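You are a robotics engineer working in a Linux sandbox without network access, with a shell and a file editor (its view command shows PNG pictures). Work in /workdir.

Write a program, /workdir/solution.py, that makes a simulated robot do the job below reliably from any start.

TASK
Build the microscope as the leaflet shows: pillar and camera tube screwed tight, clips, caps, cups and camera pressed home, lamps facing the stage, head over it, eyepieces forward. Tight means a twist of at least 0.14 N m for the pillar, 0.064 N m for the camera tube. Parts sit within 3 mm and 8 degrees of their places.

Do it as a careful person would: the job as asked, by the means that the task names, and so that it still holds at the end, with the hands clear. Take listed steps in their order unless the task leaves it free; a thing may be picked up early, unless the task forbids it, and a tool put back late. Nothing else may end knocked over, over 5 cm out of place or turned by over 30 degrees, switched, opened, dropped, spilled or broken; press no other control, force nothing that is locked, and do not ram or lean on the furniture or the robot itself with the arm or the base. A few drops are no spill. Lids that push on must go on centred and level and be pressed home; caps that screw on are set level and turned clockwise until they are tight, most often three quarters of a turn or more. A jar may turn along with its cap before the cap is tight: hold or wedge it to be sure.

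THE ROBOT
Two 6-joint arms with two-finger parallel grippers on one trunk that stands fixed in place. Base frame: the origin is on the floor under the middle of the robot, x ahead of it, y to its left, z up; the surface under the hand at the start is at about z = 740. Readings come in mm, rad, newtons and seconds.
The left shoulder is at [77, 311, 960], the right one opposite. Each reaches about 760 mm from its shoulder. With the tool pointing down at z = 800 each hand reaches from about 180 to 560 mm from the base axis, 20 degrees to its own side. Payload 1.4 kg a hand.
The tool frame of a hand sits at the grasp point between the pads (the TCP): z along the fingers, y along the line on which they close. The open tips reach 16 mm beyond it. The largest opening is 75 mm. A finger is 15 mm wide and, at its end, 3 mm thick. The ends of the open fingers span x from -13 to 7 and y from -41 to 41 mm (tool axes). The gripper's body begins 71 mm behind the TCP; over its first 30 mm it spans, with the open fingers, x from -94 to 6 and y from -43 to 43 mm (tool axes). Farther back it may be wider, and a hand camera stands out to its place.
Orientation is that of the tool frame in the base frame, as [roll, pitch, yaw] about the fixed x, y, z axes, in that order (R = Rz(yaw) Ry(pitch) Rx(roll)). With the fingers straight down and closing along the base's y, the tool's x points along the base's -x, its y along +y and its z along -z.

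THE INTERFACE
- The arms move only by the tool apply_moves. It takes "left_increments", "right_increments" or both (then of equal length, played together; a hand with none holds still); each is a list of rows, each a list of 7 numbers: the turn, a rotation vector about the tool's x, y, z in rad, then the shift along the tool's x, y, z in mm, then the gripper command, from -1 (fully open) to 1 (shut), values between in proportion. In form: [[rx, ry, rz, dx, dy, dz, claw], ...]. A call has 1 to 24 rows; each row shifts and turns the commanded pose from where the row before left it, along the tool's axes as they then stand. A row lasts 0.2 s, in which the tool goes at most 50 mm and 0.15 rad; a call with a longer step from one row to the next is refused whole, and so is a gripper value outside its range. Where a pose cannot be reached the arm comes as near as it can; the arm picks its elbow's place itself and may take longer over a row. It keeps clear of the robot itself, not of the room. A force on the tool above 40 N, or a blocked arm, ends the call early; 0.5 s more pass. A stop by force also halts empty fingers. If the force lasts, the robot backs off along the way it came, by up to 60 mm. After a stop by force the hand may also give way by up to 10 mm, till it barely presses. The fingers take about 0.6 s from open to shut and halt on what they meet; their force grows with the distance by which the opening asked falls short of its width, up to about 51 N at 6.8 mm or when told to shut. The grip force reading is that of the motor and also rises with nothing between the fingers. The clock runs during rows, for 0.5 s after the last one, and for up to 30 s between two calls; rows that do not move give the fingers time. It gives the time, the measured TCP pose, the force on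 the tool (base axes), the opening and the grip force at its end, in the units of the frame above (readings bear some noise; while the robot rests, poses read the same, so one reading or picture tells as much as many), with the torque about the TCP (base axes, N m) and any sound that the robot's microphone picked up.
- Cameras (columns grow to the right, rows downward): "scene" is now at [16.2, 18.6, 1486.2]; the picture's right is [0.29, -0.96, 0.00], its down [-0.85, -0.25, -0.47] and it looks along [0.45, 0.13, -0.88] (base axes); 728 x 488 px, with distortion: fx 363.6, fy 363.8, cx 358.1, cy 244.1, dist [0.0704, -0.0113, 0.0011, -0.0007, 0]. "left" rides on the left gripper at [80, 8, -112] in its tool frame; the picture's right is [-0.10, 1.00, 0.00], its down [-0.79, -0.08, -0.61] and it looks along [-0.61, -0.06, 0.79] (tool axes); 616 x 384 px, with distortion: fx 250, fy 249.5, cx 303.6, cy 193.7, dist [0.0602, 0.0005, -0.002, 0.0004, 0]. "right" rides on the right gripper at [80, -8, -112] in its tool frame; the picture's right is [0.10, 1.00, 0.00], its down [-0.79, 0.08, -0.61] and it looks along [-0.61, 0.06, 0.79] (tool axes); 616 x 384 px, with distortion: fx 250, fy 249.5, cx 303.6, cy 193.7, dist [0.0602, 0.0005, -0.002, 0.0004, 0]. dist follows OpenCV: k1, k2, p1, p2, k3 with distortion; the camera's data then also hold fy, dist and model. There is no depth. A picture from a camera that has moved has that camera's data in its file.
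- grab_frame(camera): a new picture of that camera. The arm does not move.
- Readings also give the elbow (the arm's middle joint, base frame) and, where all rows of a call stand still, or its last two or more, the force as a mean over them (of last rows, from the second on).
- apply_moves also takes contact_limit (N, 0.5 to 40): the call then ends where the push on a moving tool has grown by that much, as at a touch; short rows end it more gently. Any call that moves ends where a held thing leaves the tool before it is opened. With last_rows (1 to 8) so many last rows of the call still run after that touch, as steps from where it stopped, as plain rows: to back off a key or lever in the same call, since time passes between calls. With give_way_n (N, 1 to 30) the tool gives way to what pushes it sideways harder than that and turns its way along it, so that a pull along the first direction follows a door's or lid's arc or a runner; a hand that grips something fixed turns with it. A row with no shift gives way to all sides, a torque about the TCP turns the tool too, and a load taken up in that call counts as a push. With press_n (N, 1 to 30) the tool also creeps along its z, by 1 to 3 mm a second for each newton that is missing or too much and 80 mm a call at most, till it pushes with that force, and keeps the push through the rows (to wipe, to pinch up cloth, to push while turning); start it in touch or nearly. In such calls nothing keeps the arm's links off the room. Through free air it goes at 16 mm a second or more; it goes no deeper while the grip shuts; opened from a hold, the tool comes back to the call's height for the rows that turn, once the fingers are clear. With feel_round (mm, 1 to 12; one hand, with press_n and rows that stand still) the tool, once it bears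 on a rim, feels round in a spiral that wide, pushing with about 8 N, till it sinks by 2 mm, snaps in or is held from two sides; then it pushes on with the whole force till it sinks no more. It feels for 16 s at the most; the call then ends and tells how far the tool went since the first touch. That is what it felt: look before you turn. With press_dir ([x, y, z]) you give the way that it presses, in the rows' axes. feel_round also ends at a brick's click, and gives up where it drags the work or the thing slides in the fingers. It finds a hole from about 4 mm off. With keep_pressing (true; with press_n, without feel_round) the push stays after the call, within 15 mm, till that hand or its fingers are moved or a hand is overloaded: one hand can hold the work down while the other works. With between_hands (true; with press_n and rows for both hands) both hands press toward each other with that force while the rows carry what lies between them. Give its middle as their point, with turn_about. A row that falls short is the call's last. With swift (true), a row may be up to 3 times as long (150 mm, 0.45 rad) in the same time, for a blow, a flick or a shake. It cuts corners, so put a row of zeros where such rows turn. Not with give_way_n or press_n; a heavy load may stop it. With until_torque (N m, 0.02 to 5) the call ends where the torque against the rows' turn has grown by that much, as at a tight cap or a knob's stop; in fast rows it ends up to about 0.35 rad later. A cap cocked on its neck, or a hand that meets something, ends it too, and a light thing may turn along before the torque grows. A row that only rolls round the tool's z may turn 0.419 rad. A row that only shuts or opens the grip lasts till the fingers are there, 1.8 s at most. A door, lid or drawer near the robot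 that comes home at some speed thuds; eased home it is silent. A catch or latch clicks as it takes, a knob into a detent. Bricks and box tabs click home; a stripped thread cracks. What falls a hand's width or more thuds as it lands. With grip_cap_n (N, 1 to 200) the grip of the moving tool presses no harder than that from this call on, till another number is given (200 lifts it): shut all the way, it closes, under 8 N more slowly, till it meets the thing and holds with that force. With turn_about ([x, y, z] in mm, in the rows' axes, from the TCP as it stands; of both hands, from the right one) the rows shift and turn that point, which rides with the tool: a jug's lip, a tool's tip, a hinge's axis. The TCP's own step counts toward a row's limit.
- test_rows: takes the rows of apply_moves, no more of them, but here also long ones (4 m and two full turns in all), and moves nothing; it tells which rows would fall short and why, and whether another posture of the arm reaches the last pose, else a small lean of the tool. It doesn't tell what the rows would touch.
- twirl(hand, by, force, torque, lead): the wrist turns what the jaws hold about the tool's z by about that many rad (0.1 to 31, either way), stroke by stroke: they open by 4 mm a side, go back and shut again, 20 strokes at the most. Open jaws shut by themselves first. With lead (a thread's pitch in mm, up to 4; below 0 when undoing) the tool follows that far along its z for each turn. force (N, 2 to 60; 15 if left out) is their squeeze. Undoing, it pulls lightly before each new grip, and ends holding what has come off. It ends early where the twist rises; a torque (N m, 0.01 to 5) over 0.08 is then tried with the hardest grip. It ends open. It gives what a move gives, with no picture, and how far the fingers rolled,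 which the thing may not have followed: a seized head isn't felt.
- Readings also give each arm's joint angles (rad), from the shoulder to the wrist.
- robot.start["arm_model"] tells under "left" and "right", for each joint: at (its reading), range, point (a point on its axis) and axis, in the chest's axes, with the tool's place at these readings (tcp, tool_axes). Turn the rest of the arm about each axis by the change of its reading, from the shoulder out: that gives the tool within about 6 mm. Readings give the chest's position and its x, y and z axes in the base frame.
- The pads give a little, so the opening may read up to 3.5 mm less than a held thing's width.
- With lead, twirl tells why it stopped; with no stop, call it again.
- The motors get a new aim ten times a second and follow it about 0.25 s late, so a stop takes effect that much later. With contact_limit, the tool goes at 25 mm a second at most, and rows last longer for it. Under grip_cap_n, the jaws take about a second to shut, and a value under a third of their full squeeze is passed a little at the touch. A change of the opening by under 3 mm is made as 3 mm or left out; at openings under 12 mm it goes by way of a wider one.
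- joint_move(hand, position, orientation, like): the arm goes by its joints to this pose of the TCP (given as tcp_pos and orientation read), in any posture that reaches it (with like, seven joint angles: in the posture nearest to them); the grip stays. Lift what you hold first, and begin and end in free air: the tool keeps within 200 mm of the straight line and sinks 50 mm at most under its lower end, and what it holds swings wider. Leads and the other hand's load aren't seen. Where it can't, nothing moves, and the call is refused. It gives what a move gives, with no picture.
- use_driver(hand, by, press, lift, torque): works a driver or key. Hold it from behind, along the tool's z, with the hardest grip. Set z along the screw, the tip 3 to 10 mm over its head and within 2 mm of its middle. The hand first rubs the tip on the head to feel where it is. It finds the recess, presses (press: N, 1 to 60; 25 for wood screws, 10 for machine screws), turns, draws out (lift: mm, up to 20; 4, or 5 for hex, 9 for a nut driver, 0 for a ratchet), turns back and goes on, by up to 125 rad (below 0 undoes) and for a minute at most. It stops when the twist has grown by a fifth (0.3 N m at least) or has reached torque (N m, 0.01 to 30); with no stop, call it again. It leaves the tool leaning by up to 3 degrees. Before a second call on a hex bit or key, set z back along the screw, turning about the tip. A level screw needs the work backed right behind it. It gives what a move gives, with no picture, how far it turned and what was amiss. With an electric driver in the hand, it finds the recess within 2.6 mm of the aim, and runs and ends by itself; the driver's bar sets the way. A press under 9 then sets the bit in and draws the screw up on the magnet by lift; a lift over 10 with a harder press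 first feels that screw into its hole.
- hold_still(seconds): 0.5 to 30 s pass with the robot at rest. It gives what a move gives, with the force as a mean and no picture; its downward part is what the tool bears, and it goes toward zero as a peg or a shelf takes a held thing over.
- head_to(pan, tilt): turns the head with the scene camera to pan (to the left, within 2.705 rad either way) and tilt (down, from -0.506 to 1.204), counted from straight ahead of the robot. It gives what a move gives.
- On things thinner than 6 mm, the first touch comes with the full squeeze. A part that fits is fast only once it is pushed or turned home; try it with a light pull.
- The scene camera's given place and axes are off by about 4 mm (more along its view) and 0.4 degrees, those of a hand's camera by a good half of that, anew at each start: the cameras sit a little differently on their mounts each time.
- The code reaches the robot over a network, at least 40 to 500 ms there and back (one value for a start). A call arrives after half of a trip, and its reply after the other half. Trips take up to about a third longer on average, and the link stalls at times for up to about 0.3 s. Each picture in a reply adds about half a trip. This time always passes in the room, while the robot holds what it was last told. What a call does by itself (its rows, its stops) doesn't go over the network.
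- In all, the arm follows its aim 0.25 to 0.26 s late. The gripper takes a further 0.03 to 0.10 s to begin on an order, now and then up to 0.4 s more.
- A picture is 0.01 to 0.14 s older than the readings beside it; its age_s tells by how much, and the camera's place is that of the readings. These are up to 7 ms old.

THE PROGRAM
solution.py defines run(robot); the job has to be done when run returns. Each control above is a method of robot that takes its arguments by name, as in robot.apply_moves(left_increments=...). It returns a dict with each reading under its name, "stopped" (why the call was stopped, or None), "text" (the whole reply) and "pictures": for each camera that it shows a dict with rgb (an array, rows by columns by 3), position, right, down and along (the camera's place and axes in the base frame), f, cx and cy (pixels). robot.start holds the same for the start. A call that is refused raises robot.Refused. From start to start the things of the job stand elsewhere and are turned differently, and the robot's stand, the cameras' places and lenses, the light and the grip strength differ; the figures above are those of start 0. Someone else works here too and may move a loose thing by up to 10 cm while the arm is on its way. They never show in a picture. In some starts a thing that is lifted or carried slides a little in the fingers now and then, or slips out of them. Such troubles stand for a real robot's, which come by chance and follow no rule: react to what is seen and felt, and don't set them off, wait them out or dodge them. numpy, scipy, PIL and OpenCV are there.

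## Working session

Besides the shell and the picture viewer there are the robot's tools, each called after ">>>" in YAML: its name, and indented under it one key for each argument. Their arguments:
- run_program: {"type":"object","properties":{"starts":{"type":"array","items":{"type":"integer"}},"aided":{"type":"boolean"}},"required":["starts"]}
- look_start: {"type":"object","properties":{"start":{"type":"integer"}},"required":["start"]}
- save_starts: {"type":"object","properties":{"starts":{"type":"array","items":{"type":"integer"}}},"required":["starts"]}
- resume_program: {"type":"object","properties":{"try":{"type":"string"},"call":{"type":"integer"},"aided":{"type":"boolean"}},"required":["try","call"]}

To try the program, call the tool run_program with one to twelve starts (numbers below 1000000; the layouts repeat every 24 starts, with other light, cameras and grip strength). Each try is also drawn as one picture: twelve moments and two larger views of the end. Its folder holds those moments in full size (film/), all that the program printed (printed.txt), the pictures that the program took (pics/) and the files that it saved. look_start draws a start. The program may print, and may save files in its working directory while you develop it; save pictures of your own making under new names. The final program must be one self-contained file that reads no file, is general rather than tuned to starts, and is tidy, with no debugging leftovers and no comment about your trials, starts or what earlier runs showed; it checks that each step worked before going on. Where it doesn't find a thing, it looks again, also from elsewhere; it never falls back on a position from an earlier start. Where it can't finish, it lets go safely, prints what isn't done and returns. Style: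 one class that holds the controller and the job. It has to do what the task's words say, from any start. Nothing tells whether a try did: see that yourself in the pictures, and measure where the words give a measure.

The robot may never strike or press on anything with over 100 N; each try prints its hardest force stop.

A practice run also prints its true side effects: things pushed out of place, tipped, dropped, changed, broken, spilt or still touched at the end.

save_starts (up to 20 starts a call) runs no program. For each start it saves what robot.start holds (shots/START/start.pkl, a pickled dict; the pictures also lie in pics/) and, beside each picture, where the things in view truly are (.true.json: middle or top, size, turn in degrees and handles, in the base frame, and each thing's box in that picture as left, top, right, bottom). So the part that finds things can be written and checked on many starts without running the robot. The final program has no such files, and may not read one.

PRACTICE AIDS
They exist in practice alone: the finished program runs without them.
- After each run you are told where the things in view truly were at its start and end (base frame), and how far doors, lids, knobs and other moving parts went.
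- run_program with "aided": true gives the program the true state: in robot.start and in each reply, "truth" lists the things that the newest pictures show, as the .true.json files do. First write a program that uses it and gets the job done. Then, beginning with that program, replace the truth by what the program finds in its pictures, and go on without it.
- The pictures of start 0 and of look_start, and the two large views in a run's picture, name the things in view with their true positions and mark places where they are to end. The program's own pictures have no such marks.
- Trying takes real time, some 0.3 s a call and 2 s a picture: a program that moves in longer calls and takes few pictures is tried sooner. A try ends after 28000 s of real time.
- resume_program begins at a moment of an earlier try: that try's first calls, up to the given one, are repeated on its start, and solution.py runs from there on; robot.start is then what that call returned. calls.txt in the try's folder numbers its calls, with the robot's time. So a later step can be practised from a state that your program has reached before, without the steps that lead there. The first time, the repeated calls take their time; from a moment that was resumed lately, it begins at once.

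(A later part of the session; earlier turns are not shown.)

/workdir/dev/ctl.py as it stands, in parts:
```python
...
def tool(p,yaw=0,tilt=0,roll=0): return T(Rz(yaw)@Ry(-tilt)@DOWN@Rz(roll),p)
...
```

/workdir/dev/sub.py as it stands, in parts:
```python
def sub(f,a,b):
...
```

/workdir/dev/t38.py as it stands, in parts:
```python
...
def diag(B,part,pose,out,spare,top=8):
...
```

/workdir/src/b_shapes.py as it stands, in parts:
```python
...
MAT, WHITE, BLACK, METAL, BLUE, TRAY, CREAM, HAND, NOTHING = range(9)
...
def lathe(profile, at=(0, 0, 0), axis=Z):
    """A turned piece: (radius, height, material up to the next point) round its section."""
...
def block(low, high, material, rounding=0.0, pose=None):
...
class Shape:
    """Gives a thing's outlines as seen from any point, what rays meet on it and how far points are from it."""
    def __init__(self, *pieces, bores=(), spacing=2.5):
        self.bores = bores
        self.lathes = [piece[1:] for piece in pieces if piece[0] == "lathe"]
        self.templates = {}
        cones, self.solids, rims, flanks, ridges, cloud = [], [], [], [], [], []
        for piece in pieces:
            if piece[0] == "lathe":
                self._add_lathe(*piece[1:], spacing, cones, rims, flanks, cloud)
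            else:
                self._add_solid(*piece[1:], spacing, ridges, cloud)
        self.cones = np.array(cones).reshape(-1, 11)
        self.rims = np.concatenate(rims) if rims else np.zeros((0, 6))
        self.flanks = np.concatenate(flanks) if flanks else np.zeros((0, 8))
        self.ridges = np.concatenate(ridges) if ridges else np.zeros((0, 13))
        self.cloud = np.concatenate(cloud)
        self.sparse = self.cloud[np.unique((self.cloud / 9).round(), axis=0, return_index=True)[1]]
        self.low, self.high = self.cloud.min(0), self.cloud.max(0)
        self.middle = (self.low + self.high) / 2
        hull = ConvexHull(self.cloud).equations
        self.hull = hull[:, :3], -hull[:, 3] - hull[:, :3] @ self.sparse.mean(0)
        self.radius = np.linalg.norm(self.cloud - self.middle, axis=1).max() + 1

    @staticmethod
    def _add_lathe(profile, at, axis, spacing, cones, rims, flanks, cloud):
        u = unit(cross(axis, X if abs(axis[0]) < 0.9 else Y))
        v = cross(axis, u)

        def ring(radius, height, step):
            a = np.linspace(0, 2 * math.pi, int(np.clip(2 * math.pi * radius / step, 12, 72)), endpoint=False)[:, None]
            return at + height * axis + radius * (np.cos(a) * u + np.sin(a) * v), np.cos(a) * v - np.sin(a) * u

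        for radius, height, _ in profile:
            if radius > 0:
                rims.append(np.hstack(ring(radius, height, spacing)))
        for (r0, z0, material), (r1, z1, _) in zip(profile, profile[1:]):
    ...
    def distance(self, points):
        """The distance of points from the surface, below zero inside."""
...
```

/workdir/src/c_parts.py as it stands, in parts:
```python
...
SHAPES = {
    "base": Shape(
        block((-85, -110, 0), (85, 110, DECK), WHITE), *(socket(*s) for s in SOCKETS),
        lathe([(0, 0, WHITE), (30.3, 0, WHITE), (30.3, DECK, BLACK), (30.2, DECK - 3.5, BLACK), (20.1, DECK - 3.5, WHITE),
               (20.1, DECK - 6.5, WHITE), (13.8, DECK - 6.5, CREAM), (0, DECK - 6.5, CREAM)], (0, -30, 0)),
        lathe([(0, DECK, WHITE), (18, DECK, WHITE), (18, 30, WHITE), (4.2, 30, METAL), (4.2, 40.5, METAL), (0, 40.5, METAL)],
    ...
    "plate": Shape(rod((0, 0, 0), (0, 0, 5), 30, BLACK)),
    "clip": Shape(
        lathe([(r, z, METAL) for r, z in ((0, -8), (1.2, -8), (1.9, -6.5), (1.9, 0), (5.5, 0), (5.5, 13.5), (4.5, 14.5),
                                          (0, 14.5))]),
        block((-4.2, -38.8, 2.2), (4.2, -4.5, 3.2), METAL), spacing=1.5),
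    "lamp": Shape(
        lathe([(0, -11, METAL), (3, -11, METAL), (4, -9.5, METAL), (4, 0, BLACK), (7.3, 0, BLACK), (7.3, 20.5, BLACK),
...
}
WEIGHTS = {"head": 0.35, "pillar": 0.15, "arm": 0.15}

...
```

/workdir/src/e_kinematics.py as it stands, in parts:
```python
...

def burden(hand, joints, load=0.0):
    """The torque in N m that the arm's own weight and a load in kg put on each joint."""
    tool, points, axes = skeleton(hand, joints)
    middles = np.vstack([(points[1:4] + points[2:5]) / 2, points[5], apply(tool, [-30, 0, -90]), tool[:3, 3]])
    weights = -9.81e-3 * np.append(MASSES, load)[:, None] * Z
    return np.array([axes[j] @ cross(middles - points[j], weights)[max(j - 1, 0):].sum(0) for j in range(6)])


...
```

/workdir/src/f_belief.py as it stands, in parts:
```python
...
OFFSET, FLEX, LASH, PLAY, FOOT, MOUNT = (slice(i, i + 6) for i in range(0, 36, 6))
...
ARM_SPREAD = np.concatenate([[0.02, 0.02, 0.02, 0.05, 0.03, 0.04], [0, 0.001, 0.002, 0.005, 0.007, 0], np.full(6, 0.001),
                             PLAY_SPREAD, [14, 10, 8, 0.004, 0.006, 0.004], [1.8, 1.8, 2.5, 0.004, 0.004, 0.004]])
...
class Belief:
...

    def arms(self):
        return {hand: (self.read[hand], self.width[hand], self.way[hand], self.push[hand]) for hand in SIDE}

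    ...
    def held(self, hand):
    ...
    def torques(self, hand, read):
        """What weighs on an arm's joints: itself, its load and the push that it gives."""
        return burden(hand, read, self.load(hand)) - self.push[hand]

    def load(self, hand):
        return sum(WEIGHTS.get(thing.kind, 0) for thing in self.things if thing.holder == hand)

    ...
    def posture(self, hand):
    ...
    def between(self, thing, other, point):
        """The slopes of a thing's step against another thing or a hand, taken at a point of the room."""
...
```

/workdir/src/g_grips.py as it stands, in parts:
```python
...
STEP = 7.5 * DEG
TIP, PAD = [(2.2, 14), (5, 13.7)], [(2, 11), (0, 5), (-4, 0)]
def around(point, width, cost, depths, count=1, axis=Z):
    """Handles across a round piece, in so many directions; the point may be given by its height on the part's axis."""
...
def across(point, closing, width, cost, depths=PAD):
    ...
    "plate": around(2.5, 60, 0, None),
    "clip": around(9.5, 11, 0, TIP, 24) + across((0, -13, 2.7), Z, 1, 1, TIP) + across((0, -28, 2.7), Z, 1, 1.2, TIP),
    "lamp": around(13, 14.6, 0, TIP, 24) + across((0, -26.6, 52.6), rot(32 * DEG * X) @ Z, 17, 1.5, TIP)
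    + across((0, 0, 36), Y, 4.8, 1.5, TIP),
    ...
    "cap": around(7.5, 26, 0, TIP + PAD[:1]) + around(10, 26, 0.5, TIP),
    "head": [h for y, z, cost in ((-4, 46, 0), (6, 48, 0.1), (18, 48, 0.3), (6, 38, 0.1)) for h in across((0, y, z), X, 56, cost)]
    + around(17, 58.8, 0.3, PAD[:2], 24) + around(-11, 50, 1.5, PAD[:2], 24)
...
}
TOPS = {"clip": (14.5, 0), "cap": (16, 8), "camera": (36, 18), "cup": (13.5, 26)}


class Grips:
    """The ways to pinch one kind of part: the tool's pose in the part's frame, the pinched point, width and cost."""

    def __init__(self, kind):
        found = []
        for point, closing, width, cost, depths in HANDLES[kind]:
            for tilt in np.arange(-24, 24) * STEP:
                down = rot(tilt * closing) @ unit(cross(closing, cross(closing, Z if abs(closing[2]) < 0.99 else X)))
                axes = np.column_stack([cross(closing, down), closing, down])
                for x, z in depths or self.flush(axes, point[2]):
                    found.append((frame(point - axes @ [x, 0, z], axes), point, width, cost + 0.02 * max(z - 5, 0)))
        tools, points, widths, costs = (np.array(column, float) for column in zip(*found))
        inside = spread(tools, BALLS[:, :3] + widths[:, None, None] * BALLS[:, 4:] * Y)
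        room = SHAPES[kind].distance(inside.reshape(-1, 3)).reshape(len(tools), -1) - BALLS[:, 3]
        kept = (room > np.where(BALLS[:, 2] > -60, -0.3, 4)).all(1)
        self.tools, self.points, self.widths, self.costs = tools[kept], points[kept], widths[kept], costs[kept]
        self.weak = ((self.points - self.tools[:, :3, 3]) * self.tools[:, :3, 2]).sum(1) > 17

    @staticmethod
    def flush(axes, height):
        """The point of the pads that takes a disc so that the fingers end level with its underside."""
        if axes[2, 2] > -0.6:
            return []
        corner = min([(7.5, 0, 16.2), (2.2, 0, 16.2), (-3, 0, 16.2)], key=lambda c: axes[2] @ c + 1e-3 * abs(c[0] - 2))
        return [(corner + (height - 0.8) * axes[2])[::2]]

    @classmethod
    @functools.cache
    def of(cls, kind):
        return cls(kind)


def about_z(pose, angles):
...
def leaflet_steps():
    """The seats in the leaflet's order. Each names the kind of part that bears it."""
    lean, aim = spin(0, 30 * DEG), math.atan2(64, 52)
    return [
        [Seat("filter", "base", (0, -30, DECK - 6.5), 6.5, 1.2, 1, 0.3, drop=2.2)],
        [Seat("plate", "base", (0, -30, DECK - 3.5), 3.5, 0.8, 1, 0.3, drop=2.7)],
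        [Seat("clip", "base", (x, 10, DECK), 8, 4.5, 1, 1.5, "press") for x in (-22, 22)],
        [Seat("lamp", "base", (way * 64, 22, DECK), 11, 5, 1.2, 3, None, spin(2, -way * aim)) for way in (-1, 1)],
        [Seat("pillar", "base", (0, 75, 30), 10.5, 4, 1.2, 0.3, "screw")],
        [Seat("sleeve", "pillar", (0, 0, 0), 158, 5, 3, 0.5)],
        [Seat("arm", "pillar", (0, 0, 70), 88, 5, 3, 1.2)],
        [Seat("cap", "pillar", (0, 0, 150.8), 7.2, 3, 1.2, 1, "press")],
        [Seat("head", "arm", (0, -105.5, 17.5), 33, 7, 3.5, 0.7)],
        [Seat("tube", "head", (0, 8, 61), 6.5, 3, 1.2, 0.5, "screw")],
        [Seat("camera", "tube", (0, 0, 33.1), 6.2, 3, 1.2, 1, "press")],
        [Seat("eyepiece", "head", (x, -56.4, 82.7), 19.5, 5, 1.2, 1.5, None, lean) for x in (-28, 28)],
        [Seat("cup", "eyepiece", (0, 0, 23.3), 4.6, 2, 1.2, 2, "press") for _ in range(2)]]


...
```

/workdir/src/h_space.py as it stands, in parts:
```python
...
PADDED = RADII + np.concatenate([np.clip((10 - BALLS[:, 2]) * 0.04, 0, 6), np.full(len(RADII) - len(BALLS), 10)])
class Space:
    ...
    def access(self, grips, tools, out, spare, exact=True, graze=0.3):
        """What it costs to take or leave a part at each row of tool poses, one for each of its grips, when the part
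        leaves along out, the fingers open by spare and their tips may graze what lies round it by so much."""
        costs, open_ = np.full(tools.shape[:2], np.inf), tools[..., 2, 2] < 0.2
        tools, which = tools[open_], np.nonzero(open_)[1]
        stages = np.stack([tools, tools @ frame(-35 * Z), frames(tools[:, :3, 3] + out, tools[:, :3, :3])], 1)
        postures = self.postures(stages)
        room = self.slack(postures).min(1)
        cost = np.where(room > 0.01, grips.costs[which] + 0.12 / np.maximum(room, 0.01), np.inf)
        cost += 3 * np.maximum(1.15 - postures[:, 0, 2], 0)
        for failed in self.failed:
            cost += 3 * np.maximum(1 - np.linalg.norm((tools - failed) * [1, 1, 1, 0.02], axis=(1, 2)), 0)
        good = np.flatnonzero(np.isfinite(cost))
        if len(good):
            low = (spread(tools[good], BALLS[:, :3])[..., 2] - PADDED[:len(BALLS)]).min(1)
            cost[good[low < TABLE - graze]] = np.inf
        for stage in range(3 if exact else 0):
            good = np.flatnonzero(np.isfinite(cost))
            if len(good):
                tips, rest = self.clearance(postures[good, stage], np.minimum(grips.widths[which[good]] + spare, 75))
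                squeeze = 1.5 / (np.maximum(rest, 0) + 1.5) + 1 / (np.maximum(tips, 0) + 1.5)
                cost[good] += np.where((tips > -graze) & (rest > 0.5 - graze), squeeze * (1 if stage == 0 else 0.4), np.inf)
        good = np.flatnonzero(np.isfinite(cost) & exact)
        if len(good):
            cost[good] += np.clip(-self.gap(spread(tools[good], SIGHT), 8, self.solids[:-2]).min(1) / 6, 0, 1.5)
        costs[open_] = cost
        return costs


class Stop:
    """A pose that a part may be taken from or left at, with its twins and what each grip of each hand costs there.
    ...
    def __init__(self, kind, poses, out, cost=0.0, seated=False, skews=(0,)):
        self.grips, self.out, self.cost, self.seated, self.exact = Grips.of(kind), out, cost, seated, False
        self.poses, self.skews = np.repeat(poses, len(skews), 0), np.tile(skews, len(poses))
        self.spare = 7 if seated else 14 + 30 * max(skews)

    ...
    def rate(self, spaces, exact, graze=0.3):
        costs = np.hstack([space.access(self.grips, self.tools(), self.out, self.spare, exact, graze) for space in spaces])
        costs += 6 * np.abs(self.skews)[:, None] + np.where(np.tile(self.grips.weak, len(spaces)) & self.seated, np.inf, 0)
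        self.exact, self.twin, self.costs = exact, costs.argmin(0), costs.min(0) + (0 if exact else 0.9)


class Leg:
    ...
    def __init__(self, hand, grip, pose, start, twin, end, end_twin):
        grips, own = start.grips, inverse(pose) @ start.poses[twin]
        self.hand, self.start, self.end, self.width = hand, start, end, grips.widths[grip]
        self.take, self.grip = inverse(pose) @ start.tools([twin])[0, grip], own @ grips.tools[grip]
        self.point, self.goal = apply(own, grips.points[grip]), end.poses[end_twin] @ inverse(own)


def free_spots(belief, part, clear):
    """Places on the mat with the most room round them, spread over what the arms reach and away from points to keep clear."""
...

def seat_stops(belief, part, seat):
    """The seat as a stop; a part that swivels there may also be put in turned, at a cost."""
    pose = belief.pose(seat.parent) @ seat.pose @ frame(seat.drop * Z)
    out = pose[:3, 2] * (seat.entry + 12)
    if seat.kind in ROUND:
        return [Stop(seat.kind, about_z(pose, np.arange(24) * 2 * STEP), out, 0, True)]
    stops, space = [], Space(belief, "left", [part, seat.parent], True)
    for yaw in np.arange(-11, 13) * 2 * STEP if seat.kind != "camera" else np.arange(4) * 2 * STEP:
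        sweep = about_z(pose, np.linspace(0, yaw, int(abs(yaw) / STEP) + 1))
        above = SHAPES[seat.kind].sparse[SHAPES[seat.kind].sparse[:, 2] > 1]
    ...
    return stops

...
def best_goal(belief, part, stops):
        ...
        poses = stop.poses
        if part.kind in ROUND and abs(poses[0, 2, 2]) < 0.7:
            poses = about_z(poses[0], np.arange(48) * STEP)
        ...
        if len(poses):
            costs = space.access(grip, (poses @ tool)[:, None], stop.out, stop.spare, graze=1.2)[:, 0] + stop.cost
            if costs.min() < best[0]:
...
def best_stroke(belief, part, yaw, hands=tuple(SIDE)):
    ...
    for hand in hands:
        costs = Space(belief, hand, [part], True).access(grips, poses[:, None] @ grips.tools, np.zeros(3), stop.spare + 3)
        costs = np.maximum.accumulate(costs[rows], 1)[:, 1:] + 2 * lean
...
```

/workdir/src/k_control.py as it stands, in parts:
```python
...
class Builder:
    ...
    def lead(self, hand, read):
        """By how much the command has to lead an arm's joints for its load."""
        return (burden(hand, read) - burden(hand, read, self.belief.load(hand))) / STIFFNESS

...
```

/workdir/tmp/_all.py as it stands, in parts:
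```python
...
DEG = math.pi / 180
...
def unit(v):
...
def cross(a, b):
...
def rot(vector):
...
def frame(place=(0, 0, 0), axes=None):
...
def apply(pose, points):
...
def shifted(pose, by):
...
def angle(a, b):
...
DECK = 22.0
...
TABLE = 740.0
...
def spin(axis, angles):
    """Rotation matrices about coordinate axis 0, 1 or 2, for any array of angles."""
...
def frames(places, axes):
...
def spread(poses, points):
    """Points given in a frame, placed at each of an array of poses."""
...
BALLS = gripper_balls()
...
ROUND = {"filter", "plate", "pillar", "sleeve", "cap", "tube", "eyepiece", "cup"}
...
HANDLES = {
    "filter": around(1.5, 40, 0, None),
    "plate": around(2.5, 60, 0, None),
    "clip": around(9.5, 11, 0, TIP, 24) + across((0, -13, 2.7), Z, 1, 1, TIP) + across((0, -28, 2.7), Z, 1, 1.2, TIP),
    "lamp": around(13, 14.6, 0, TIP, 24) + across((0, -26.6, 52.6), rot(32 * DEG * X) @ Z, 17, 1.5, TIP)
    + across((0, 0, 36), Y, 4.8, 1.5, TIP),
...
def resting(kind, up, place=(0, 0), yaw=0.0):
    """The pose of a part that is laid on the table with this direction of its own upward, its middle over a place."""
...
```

View /workdir/tmp/m.png

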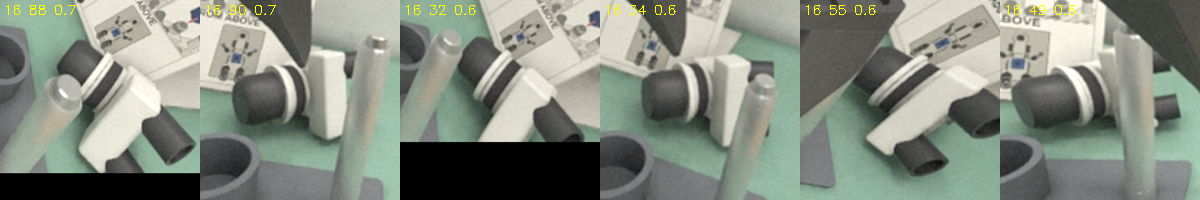

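```bash
cd /workdir/dev; cat sub.py; python - <<'EOF'
from sub import *
# shapes
sub('src/b_shapes.py','''        hull = ConvexHull(self.cloud).equations
        self.hull = hull[:, :3], -hull[:, 3] - hull[:, :3] @ self.sparse.mean(0)
        self.radius = np.linalg.norm(self.cloud - self.middle, axis=1).max() + 1
''','''        self.radius = np.linalg.norm(self.cloud - self.middle, axis=1).max() + 1

    @functools.cached_property
    def centre(self):
        """The centre of gravity."""
        points = np.random.default_rng(0).uniform(self.low, self.high, (20000, 3))
        return points[self.distance(points) < 0].mean(0)

    @functools.cached_property
    def hull(self):
        """The normals of the faces that it may lie on, and how far these are from the centre of gravity."""
        planes = ConvexHull(self.cloud).equations
        return planes[:, :3], -planes[:, 3] - planes[:, :3] @ self.centre
''')
between('src/c_parts.py','    "clip": Shape(','    "lamp": Shape(','''    "clip": Shape(
        lathe([(r, z, METAL) for r, z in ((0, -8.3), (0.8, -8.3), (1.6, -6.4), (1.6, 0), (5.25, 0), (5.25, 13.2), (4.2, 14.2),
                                          (0, 14.2))]),
        block((-3.6, -38.5, 2.3), (3.6, -4.5, 3.6), METAL), spacing=1.5),
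''')
sub('src/c_parts.py','WEIGHTS = {"head": 0.35, "pillar": 0.15, "arm": 0.15}','WEIGHTS = {"head": 0.78, "arm": 0.4, "pillar": 0.27, "sleeve": 0.06, "tube": 0.07, "camera": 0.07, "eyepiece": 0.06, "lamp": 0.03}')
sub('src/e_kinematics.py','''def burden(hand, joints, load=0.0):
    """The torque in N m that the arm's own weight and a load in kg put on each joint."""''','''def burden(hand, joints, load=0.0, at=(0, 0, 0)):
    """The torque in N m that the arm's own weight and a load in kg, at a point of the tool's frame, put on each joint."""''')
sub('src/e_kinematics.py','apply(tool, [-30, 0, -90]), tool[:3, 3]])','apply(tool, [(-30, 0, -90), at])])')
sub('src/f_belief.py','burden(hand, read, self.load(hand))','burden(hand, read, *self.load(hand))')
sub('src/f_belief.py','''        return sum(WEIGHTS.get(thing.kind, 0) for thing in self.things if thing.holder == hand)''','''        """The weight that a hand carries and where it acts, in the tool's frame."""
        part = self.held(hand)
        return (WEIGHTS.get(part.kind, 0), apply(part.pose, part.shape.centre)) if part else ()''')
sub('src/k_control.py','burden(hand, read, self.belief.load(hand))','burden(hand, read, *self.belief.load(hand))')
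sub('src/f_belief.py','''    def arms(self):''','''    def distrust(self, hand):
        """Allows that an arm stands well off what its readings tell, for as long as it stays near this posture."""
        span = self.span(hand, PLAY)
        self.covariance[span, span] += np.diag(ARM_SPREAD[OFFSET] / 3) ** 2

    def arms(self):''')
EOF
python - <<'EOF'
from lib import *
for k in HANDLES: print(k,SHAPES[k].centre.round(1),end='; ')
print()
for k in ('head','arm','lamp','clip','tube','eyepiece','camera','cap','cup'):
    R=np.random.default_rng(0); ups=unit(R.normal(0,1,(300,3))); f={}
    for u in ups:
        v=resting(k,u)[2,:3]
        if k in ROUND: v=np.array([np.hypot(*v[:2]),0,v[2]])
        for w in f:
            if angle(v,w)<0.2: f[w]+=1;break
        else: f[tuple(v.round(2).tolist())]=1
    print(k,sorted(f.items(),key=lambda x:-x[1])[:14])
EOF
```

```text
def sub(f,a,b):
    f='/workdir/'+f; s=open(f).read(); assert s.count(a)==1,(f,a,s.count(a)); open(f,'w').write(s.replace(a,b))
def between(f,a,b,new):
    f='/workdir/'+f; s=open(f).read(); i=s.index(a); j=s.index(b,i) if b else len(s); open(f,'w').write(s[:i]+new+s[j:])
filter [0.  0.  1.5]; plate [0.1 0.  2.5]; clip [ 0.  -4.4  5.6]; lamp [  0.  -10.7  31.2]; pillar [ 0.   0.  77.1]; sleeve [ 0.1 -0.1 34.3]; arm [  0.1 -37.9  20.8]; cap [0.1 0.1 8.4]; head [  0.4 -10.8  27.6]; tube [ 0.1  0.1 19.8]; camera [ 0.1  0.  20. ]; eyepiece [0.1 0.  6.2]; cup [-0.  -0.1  7.1]; 
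head [((-0.95, -0.3, 0.11), 76), ((0.0, 0.87, 0.48), 65), ((0.95, -0.3, 0.11), 59), ((0.0, -1.0, -0.02), 38), ((0.0, -0.35, -0.94), 35), ((0.0, 0.5, -0.87), 11), ((-0.0, 0.0, 1.0), 7), ((0.63, 0.5, 0.6), 3), ((-0.63, 0.5, 0.6), 3), ((-0.44, -0.86, 0.26), 2), ((0.44, -0.86, 0.26), 1)]
arm [((0.0, 0.01, -1.0), 100), ((-0.0, 0.0, 1.0), 83), ((-0.92, -0.11, 0.37), 35), ((-1.0, -0.03, 0.0), 32), ((0.92, -0.11, 0.37), 27), ((1.0, -0.03, 0.01), 19), ((-0.97, -0.21, 0.15), 3), ((0.96, -0.25, 0.09), 1)]
lamp [((-1.0, -0.06, -0.0), 144), ((1.0, -0.06, -0.0), 114), ((0.02, 0.89, 0.45), 42)]
clip [((-1.0, 0.04, -0.0), 124), ((1.0, 0.04, 0.0), 101), ((0.0, 0.3, -0.96), 34), ((-0.26, -0.97, 0.0), 17), ((0.26, -0.97, -0.0), 8), ((-0.27, 0.27, -0.92), 8), ((0.27, 0.27, -0.92), 4), ((-0.0, 0.27, 0.96), 4)]
tube [((1.0, 0.0, 0.0), 255), ((0.0, 0.0, 1.0), 28), ((0.0, 0.0, -1.0), 17)]
eyepiece [((1.0, 0.0, 0.0), 273), ((0.0, 0.0, -1.0), 17), ((0.0, 0.0, 1.0), 10)]
camera [((-1.0, 0.0, -0.0), 55), ((-0.0, 0.0, -1.0), 55), ((-0.0, -1.0, 0.0), 50), ((0.0, 1.0, -0.0), 47), ((-0.0, 0.0, 1.0), 46), ((1.0, 0.0, 0.0), 42), ((-0.61, 0.2, 0.76), 3), ((0.24, 0.55, 0.8), 1), ((0.61, 0.2, 0.76), 1)]
cap [((1.0, 0.0, 0.0), 126), ((0.0, 0.0, 1.0), 70), ((0.0, 0.0, -1.0), 63), ((0.93, 0.0, -0.38), 41)]
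cup [((1.0, 0.0, 0.08), 112), ((0.0, 0.0, -1.0), 96), ((0.0, 0.0, 1.0), 92)]
```

```bash
cd /workdir/dev; python - <<'EOF'
from sub import *
sub('src/g_grips.py','''    "clip": around(9.5, 11, 0, TIP, 24) + across((0, -13, 2.7), Z, 1, 1, TIP) + across((0, -28, 2.7), Z, 1, 1.2, TIP),
    "lamp": around(13, 14.6, 0, TIP, 24) + across''','''    "clip": around(9.5, 10.8, 0, TIP, 24) + around(11.7, 10.8, 0.1, TIP, 24) + across((0, -13, 3), Z, 1, 1, TIP)
    + across((0, -28, 3), Z, 1, 1.2, TIP),
    "lamp": around(13.5, 14.6, 0, TIP, 24) + across''')
sub('src/g_grips.py','((-4, 46, 0), (6, 48, 0.1), (18, 48, 0.3), (6, 38, 0.1))','((-9, 44, 0), (-3, 46, 0.2), (7, 47, 0.7), (18, 48, 1.5), (4, 37, 0.5))')
between('src/g_grips.py','class Grips:','    @staticmethod\n    def flush','''class Grips:
    """The ways to pinch one kind of part: the tool's pose in the part's frame, the pinched point, width and cost,
    and by how much the fingers open beyond that width to come at it."""

    def __init__(self, kind):
        found, shape = [], SHAPES[kind]
        for point, closing, width, cost, depths in HANDLES[kind]:
            for tilt in np.arange(-24, 24) * STEP:
                down = rot(tilt * closing) @ unit(cross(closing, cross(closing, Z if abs(closing[2]) < 0.99 else X)))
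                axes = np.column_stack([cross(closing, down), closing, down])
                for x, z in depths or self.flush(axes, point[2]):
                    found.append((frame(point - axes @ [x, 0, z], axes), point, width, cost + 0.02 * max(z - 5, 0)))
        tools, points, widths, costs = (np.array(column, float) for column in zip(*found))
        kept = self.room(shape, tools, widths) > -0.3
        tools, points, widths, costs, spares = tools[kept], points[kept], widths[kept], costs[kept], np.array([7, 10, 14])
        room = np.array([np.minimum(*(self.room(shape, tools @ frame(-back * Z), np.minimum(widths + spare, 75)) for back in (0, 12)))
                         for spare in spares])
        room = np.minimum(np.minimum.accumulate(np.where(room < spares[:, None] / 2 - 0.6, room, 4)), 3.5)
        risk = np.where(room > 0.3, 3 / (np.abs(room) + 0.5) - 0.75, np.inf) + 0.06 * (14 - spares[:, None])
        kept = np.isfinite(risk.min(0))
        self.tools, self.points, self.widths = tools[kept], points[kept], widths[kept]
        self.costs, self.spares = (costs + risk.min(0))[kept], spares[risk.argmin(0)][kept]
        self.weak = ((self.points - self.tools[:, :3, 3]) * self.tools[:, :3, 2]).sum(1) > 17

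    @staticmethod
    def room(shape, tools, widths):
        """The least gap between a shape and the gripper at each of these poses and openings."""
        inside = spread(tools, BALLS[:, :3] + widths[:, None, None] * BALLS[:, 4:] * Y)
        gaps = np.array([shape.distance(points) for points in inside.swapaxes(0, 1)]).T
        return (gaps - BALLS[:, 3] - 4.3 * (BALLS[:, 2] < -60)).min(1)

''')
sub('src/g_grips.py','TOPS = {"clip": (14.5, 0),','TOPS = {"plate": (5, 22), "filter": (3, 12), "clip": (14.2, 0),')
sub('src/g_grips.py','(x, 10, DECK), 8, 4.5,','(x, 10, DECK), 8.3, 4.8,')
# space
sub('src/h_space.py','''        leaves along out, the fingers open by spare and their tips may graze what lies round it by so much."""''','''        leaves along out, the fingers open by spare and the margins round the gripper may be cut into by graze."""''')
sub('src/h_space.py','''np.minimum(grips.widths[which[good]] + spare, 75))
                squeeze = 1.5 / (np.maximum(rest, 0) + 1.5) + 1 / (np.maximum(tips, 0) + 1.5)
                cost[good] += np.where((tips > -graze) & (rest > 0.5 - graze), squeeze''','''np.minimum(grips.widths + spare, 75)[which[good]])
                squeeze = 1.5 / (np.maximum(rest, -0.8) + 1.5) + 1 / (np.maximum(tips, -0.5) + 1.5)
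                cost[good] += np.where((tips > -graze) & (rest > 0.5 - 2 * graze), squeeze''')
sub('src/h_space.py','''        cost = np.where(room > 0.01, grips.costs[which] + 0.12 / np.maximum(room, 0.01), np.inf)''','''        cost = np.where(room > 0.045 - 0.02 * graze, grips.costs[which] + 0.12 / np.maximum(room, 0.01), np.inf)''')
sub('src/h_space.py','''        self.spare = 7 if seated else 14 + 30 * max(skews)''','''        self.spares = np.minimum(self.grips.spares, 7 if seated else 14) + 30 * max(skews)''')
sub('src/h_space.py','self.out, self.spare, exact, graze)','self.out, self.spares, exact, graze)')
sub('src/h_space.py','''        self.hand, self.start, self.end, self.width = hand, start, end, grips.widths[grip]''','''        self.hand, self.start, self.end, self.width, self.spare = hand, start, end, grips.widths[grip], start.spares[grip]''')
sub('src/h_space.py','''stop.out, stop.spare, graze=1.2)[:, 0] + stop.cost''','''stop.out, 7, graze=1.8)[:, 0] + stop.cost''')
sub('src/h_space.py','np.zeros(3), stop.spare + 3)','np.zeros(3), 10)')
sub('src/h_space.py','''def seat_stops(''','''def last_resorts(belief, part):
    """Ways to leave a held part just over the mat that suit the grip as it is; the lower it then lies the better."""
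    stops, spots = [], free_spots(belief, part, ())
    for tilt in np.arange(-3, 3) * 12 * DEG:
        tool = frame(axes=spin(1, math.pi + tilt))
        pose = tool @ part.pose
        pose = shifted(pose, -apply(pose, part.shape.centre) * [1, 1, 0])
        low = min(apply(pose, part.shape.cloud)[:, 2].min(), (apply(tool, BALLS[:, :3])[:, 2] - PADDED[:len(BALLS)]).min())
        poses = [frames([*spot, TABLE - low], spin(2, np.arange(12) * 4 * STEP)) @ pose for spot in spots]
        stops += [Stop(part.kind, there, 25 * Z, 0.5 * (apply(pose, part.shape.centre)[2] - low)) for there in poses]
    return stops


def seat_stops(''')
sub('src/h_space.py','''        if part.kind in ROUND and abs(poses[0, 2, 2]) < 0.7:''','''        if part.kind in ROUND and len(poses) == 2:''')
EOF
cat > t46.py <<'EOF'
from lib import *
for k in HANDLES:
    t0=time.time(); g=Grips.of(k); print(k,len(g.tools),np.unique(g.spares,return_counts=True)[1],np.percentile(g.costs,[0,25,50,90]),'%.1fs'%(time.time()-t0))
for k,up in (('clip',X),('lamp',X)):
    g=Grips.of(k); T=resting(k,up)@g.tools; m=(np.abs(T[:,2,1])<0.1)&(T[:,2,2]<-0.5)&(np.abs(g.tools[:,2,1])<0.1)&(g.tools[:,2,2]<0)&(g.points[:,2]<20)
    low=(spread(T,BALLS[:,:3])[...,2]-PADDED[:len(BALLS)]).min(1)-TABLE; m&=low>-1.2
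    print(k,sorted({(round(np.degrees(np.arcsin(t[2,0]))),round(p[2]),round(c,1),int(s),round(l,1)) for t,p,c,s,l in zip(T[m].tolist() and T[m],g.points[m].tolist(),g.costs[m].tolist(),g.spares[m],low[m].tolist()) if abs(t[2,0])>0.3}))
EOF
python t46.py
```

```text
filter 15 [15] [0.21 0.21 0.21 0.21] 0.0s
plate 15 [15] [0.19 0.19 0.19 0.2 ] 0.0s
clip 3078 [  12    2 3064] [0.17 0.18 0.27 1.37] 0.9s
lamp 2040 [  20    4 2016] [0.17 0.17 0.18 1.67] 1.3s
pillar 215 [215] [0.  0.  0.1 0.2] 0.1s
sleeve 192 [192] [0.   0.   0.05 0.22] 0.1s
arm 1145 [  40   16 1089] [0.2  0.2  0.23 0.49] 1.3s
cap 240 [240] [0.12 0.17 0.18 0.68] 0.1s
head 2333 [  98   28 2207] [0.   1.62 2.28 3.28] 2.2s
tube 288 [288] [0.   0.   0.11 0.62] 0.1s
camera 336 [336] [0.   0.   0.12 0.28] 0.2s
eyepiece 240 [240] [0.   0.   0.12 0.48] 0.1s
cup 192 [192] [0.12 0.17 0.18 4.36] 0.1s
clip [(-52, 12, 0.9, 14, -1.0), (-45, 10, 2.9, 14, 0.5), (-45, 12, 0.5, 14, 0.5), (-45, 12, 2.1, 14, 2.2), (-37, 12, 0.6, 14, 0.8), (-30, 12, 0.8, 14, 1.1), (-22, 12, 1.4, 14, 1.5), (22, 10, 0.3, 14, -0.3), (22, 10, 2.1, 14, 1.1), (22, 12, 0.3, 14, -0.3), (22, 12, 0.4, 14, 1.1), (30, 10, 0.3, 14, -1.1), (30, 10, 1.8, 14, 0.5), (30, 12, 0.3, 14, -1.1), (30, 12, 0.4, 14, 0.5)]
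lamp [(-52, 14, 0.2, 14, -1.0), (-52, 14, 0.2, 14, 1.0), (-45, 14, 0.2, 14, 2.5), (-45, 14, 0.2, 14, 4.2), (-37, 14, 0.2, 14, 2.8), (-37, 14, 0.2, 14, 4.3), (-30, 14, 0.2, 14, 3.1), (-30, 14, 0.2, 14, 4.3), (-22, 14, 0.2, 14, 3.5), (-22, 14, 0.2, 14, 4.3), (22, 14, 0.2, 14, 3.1), (22, 14, 0.8, 7, 1.7)]
```

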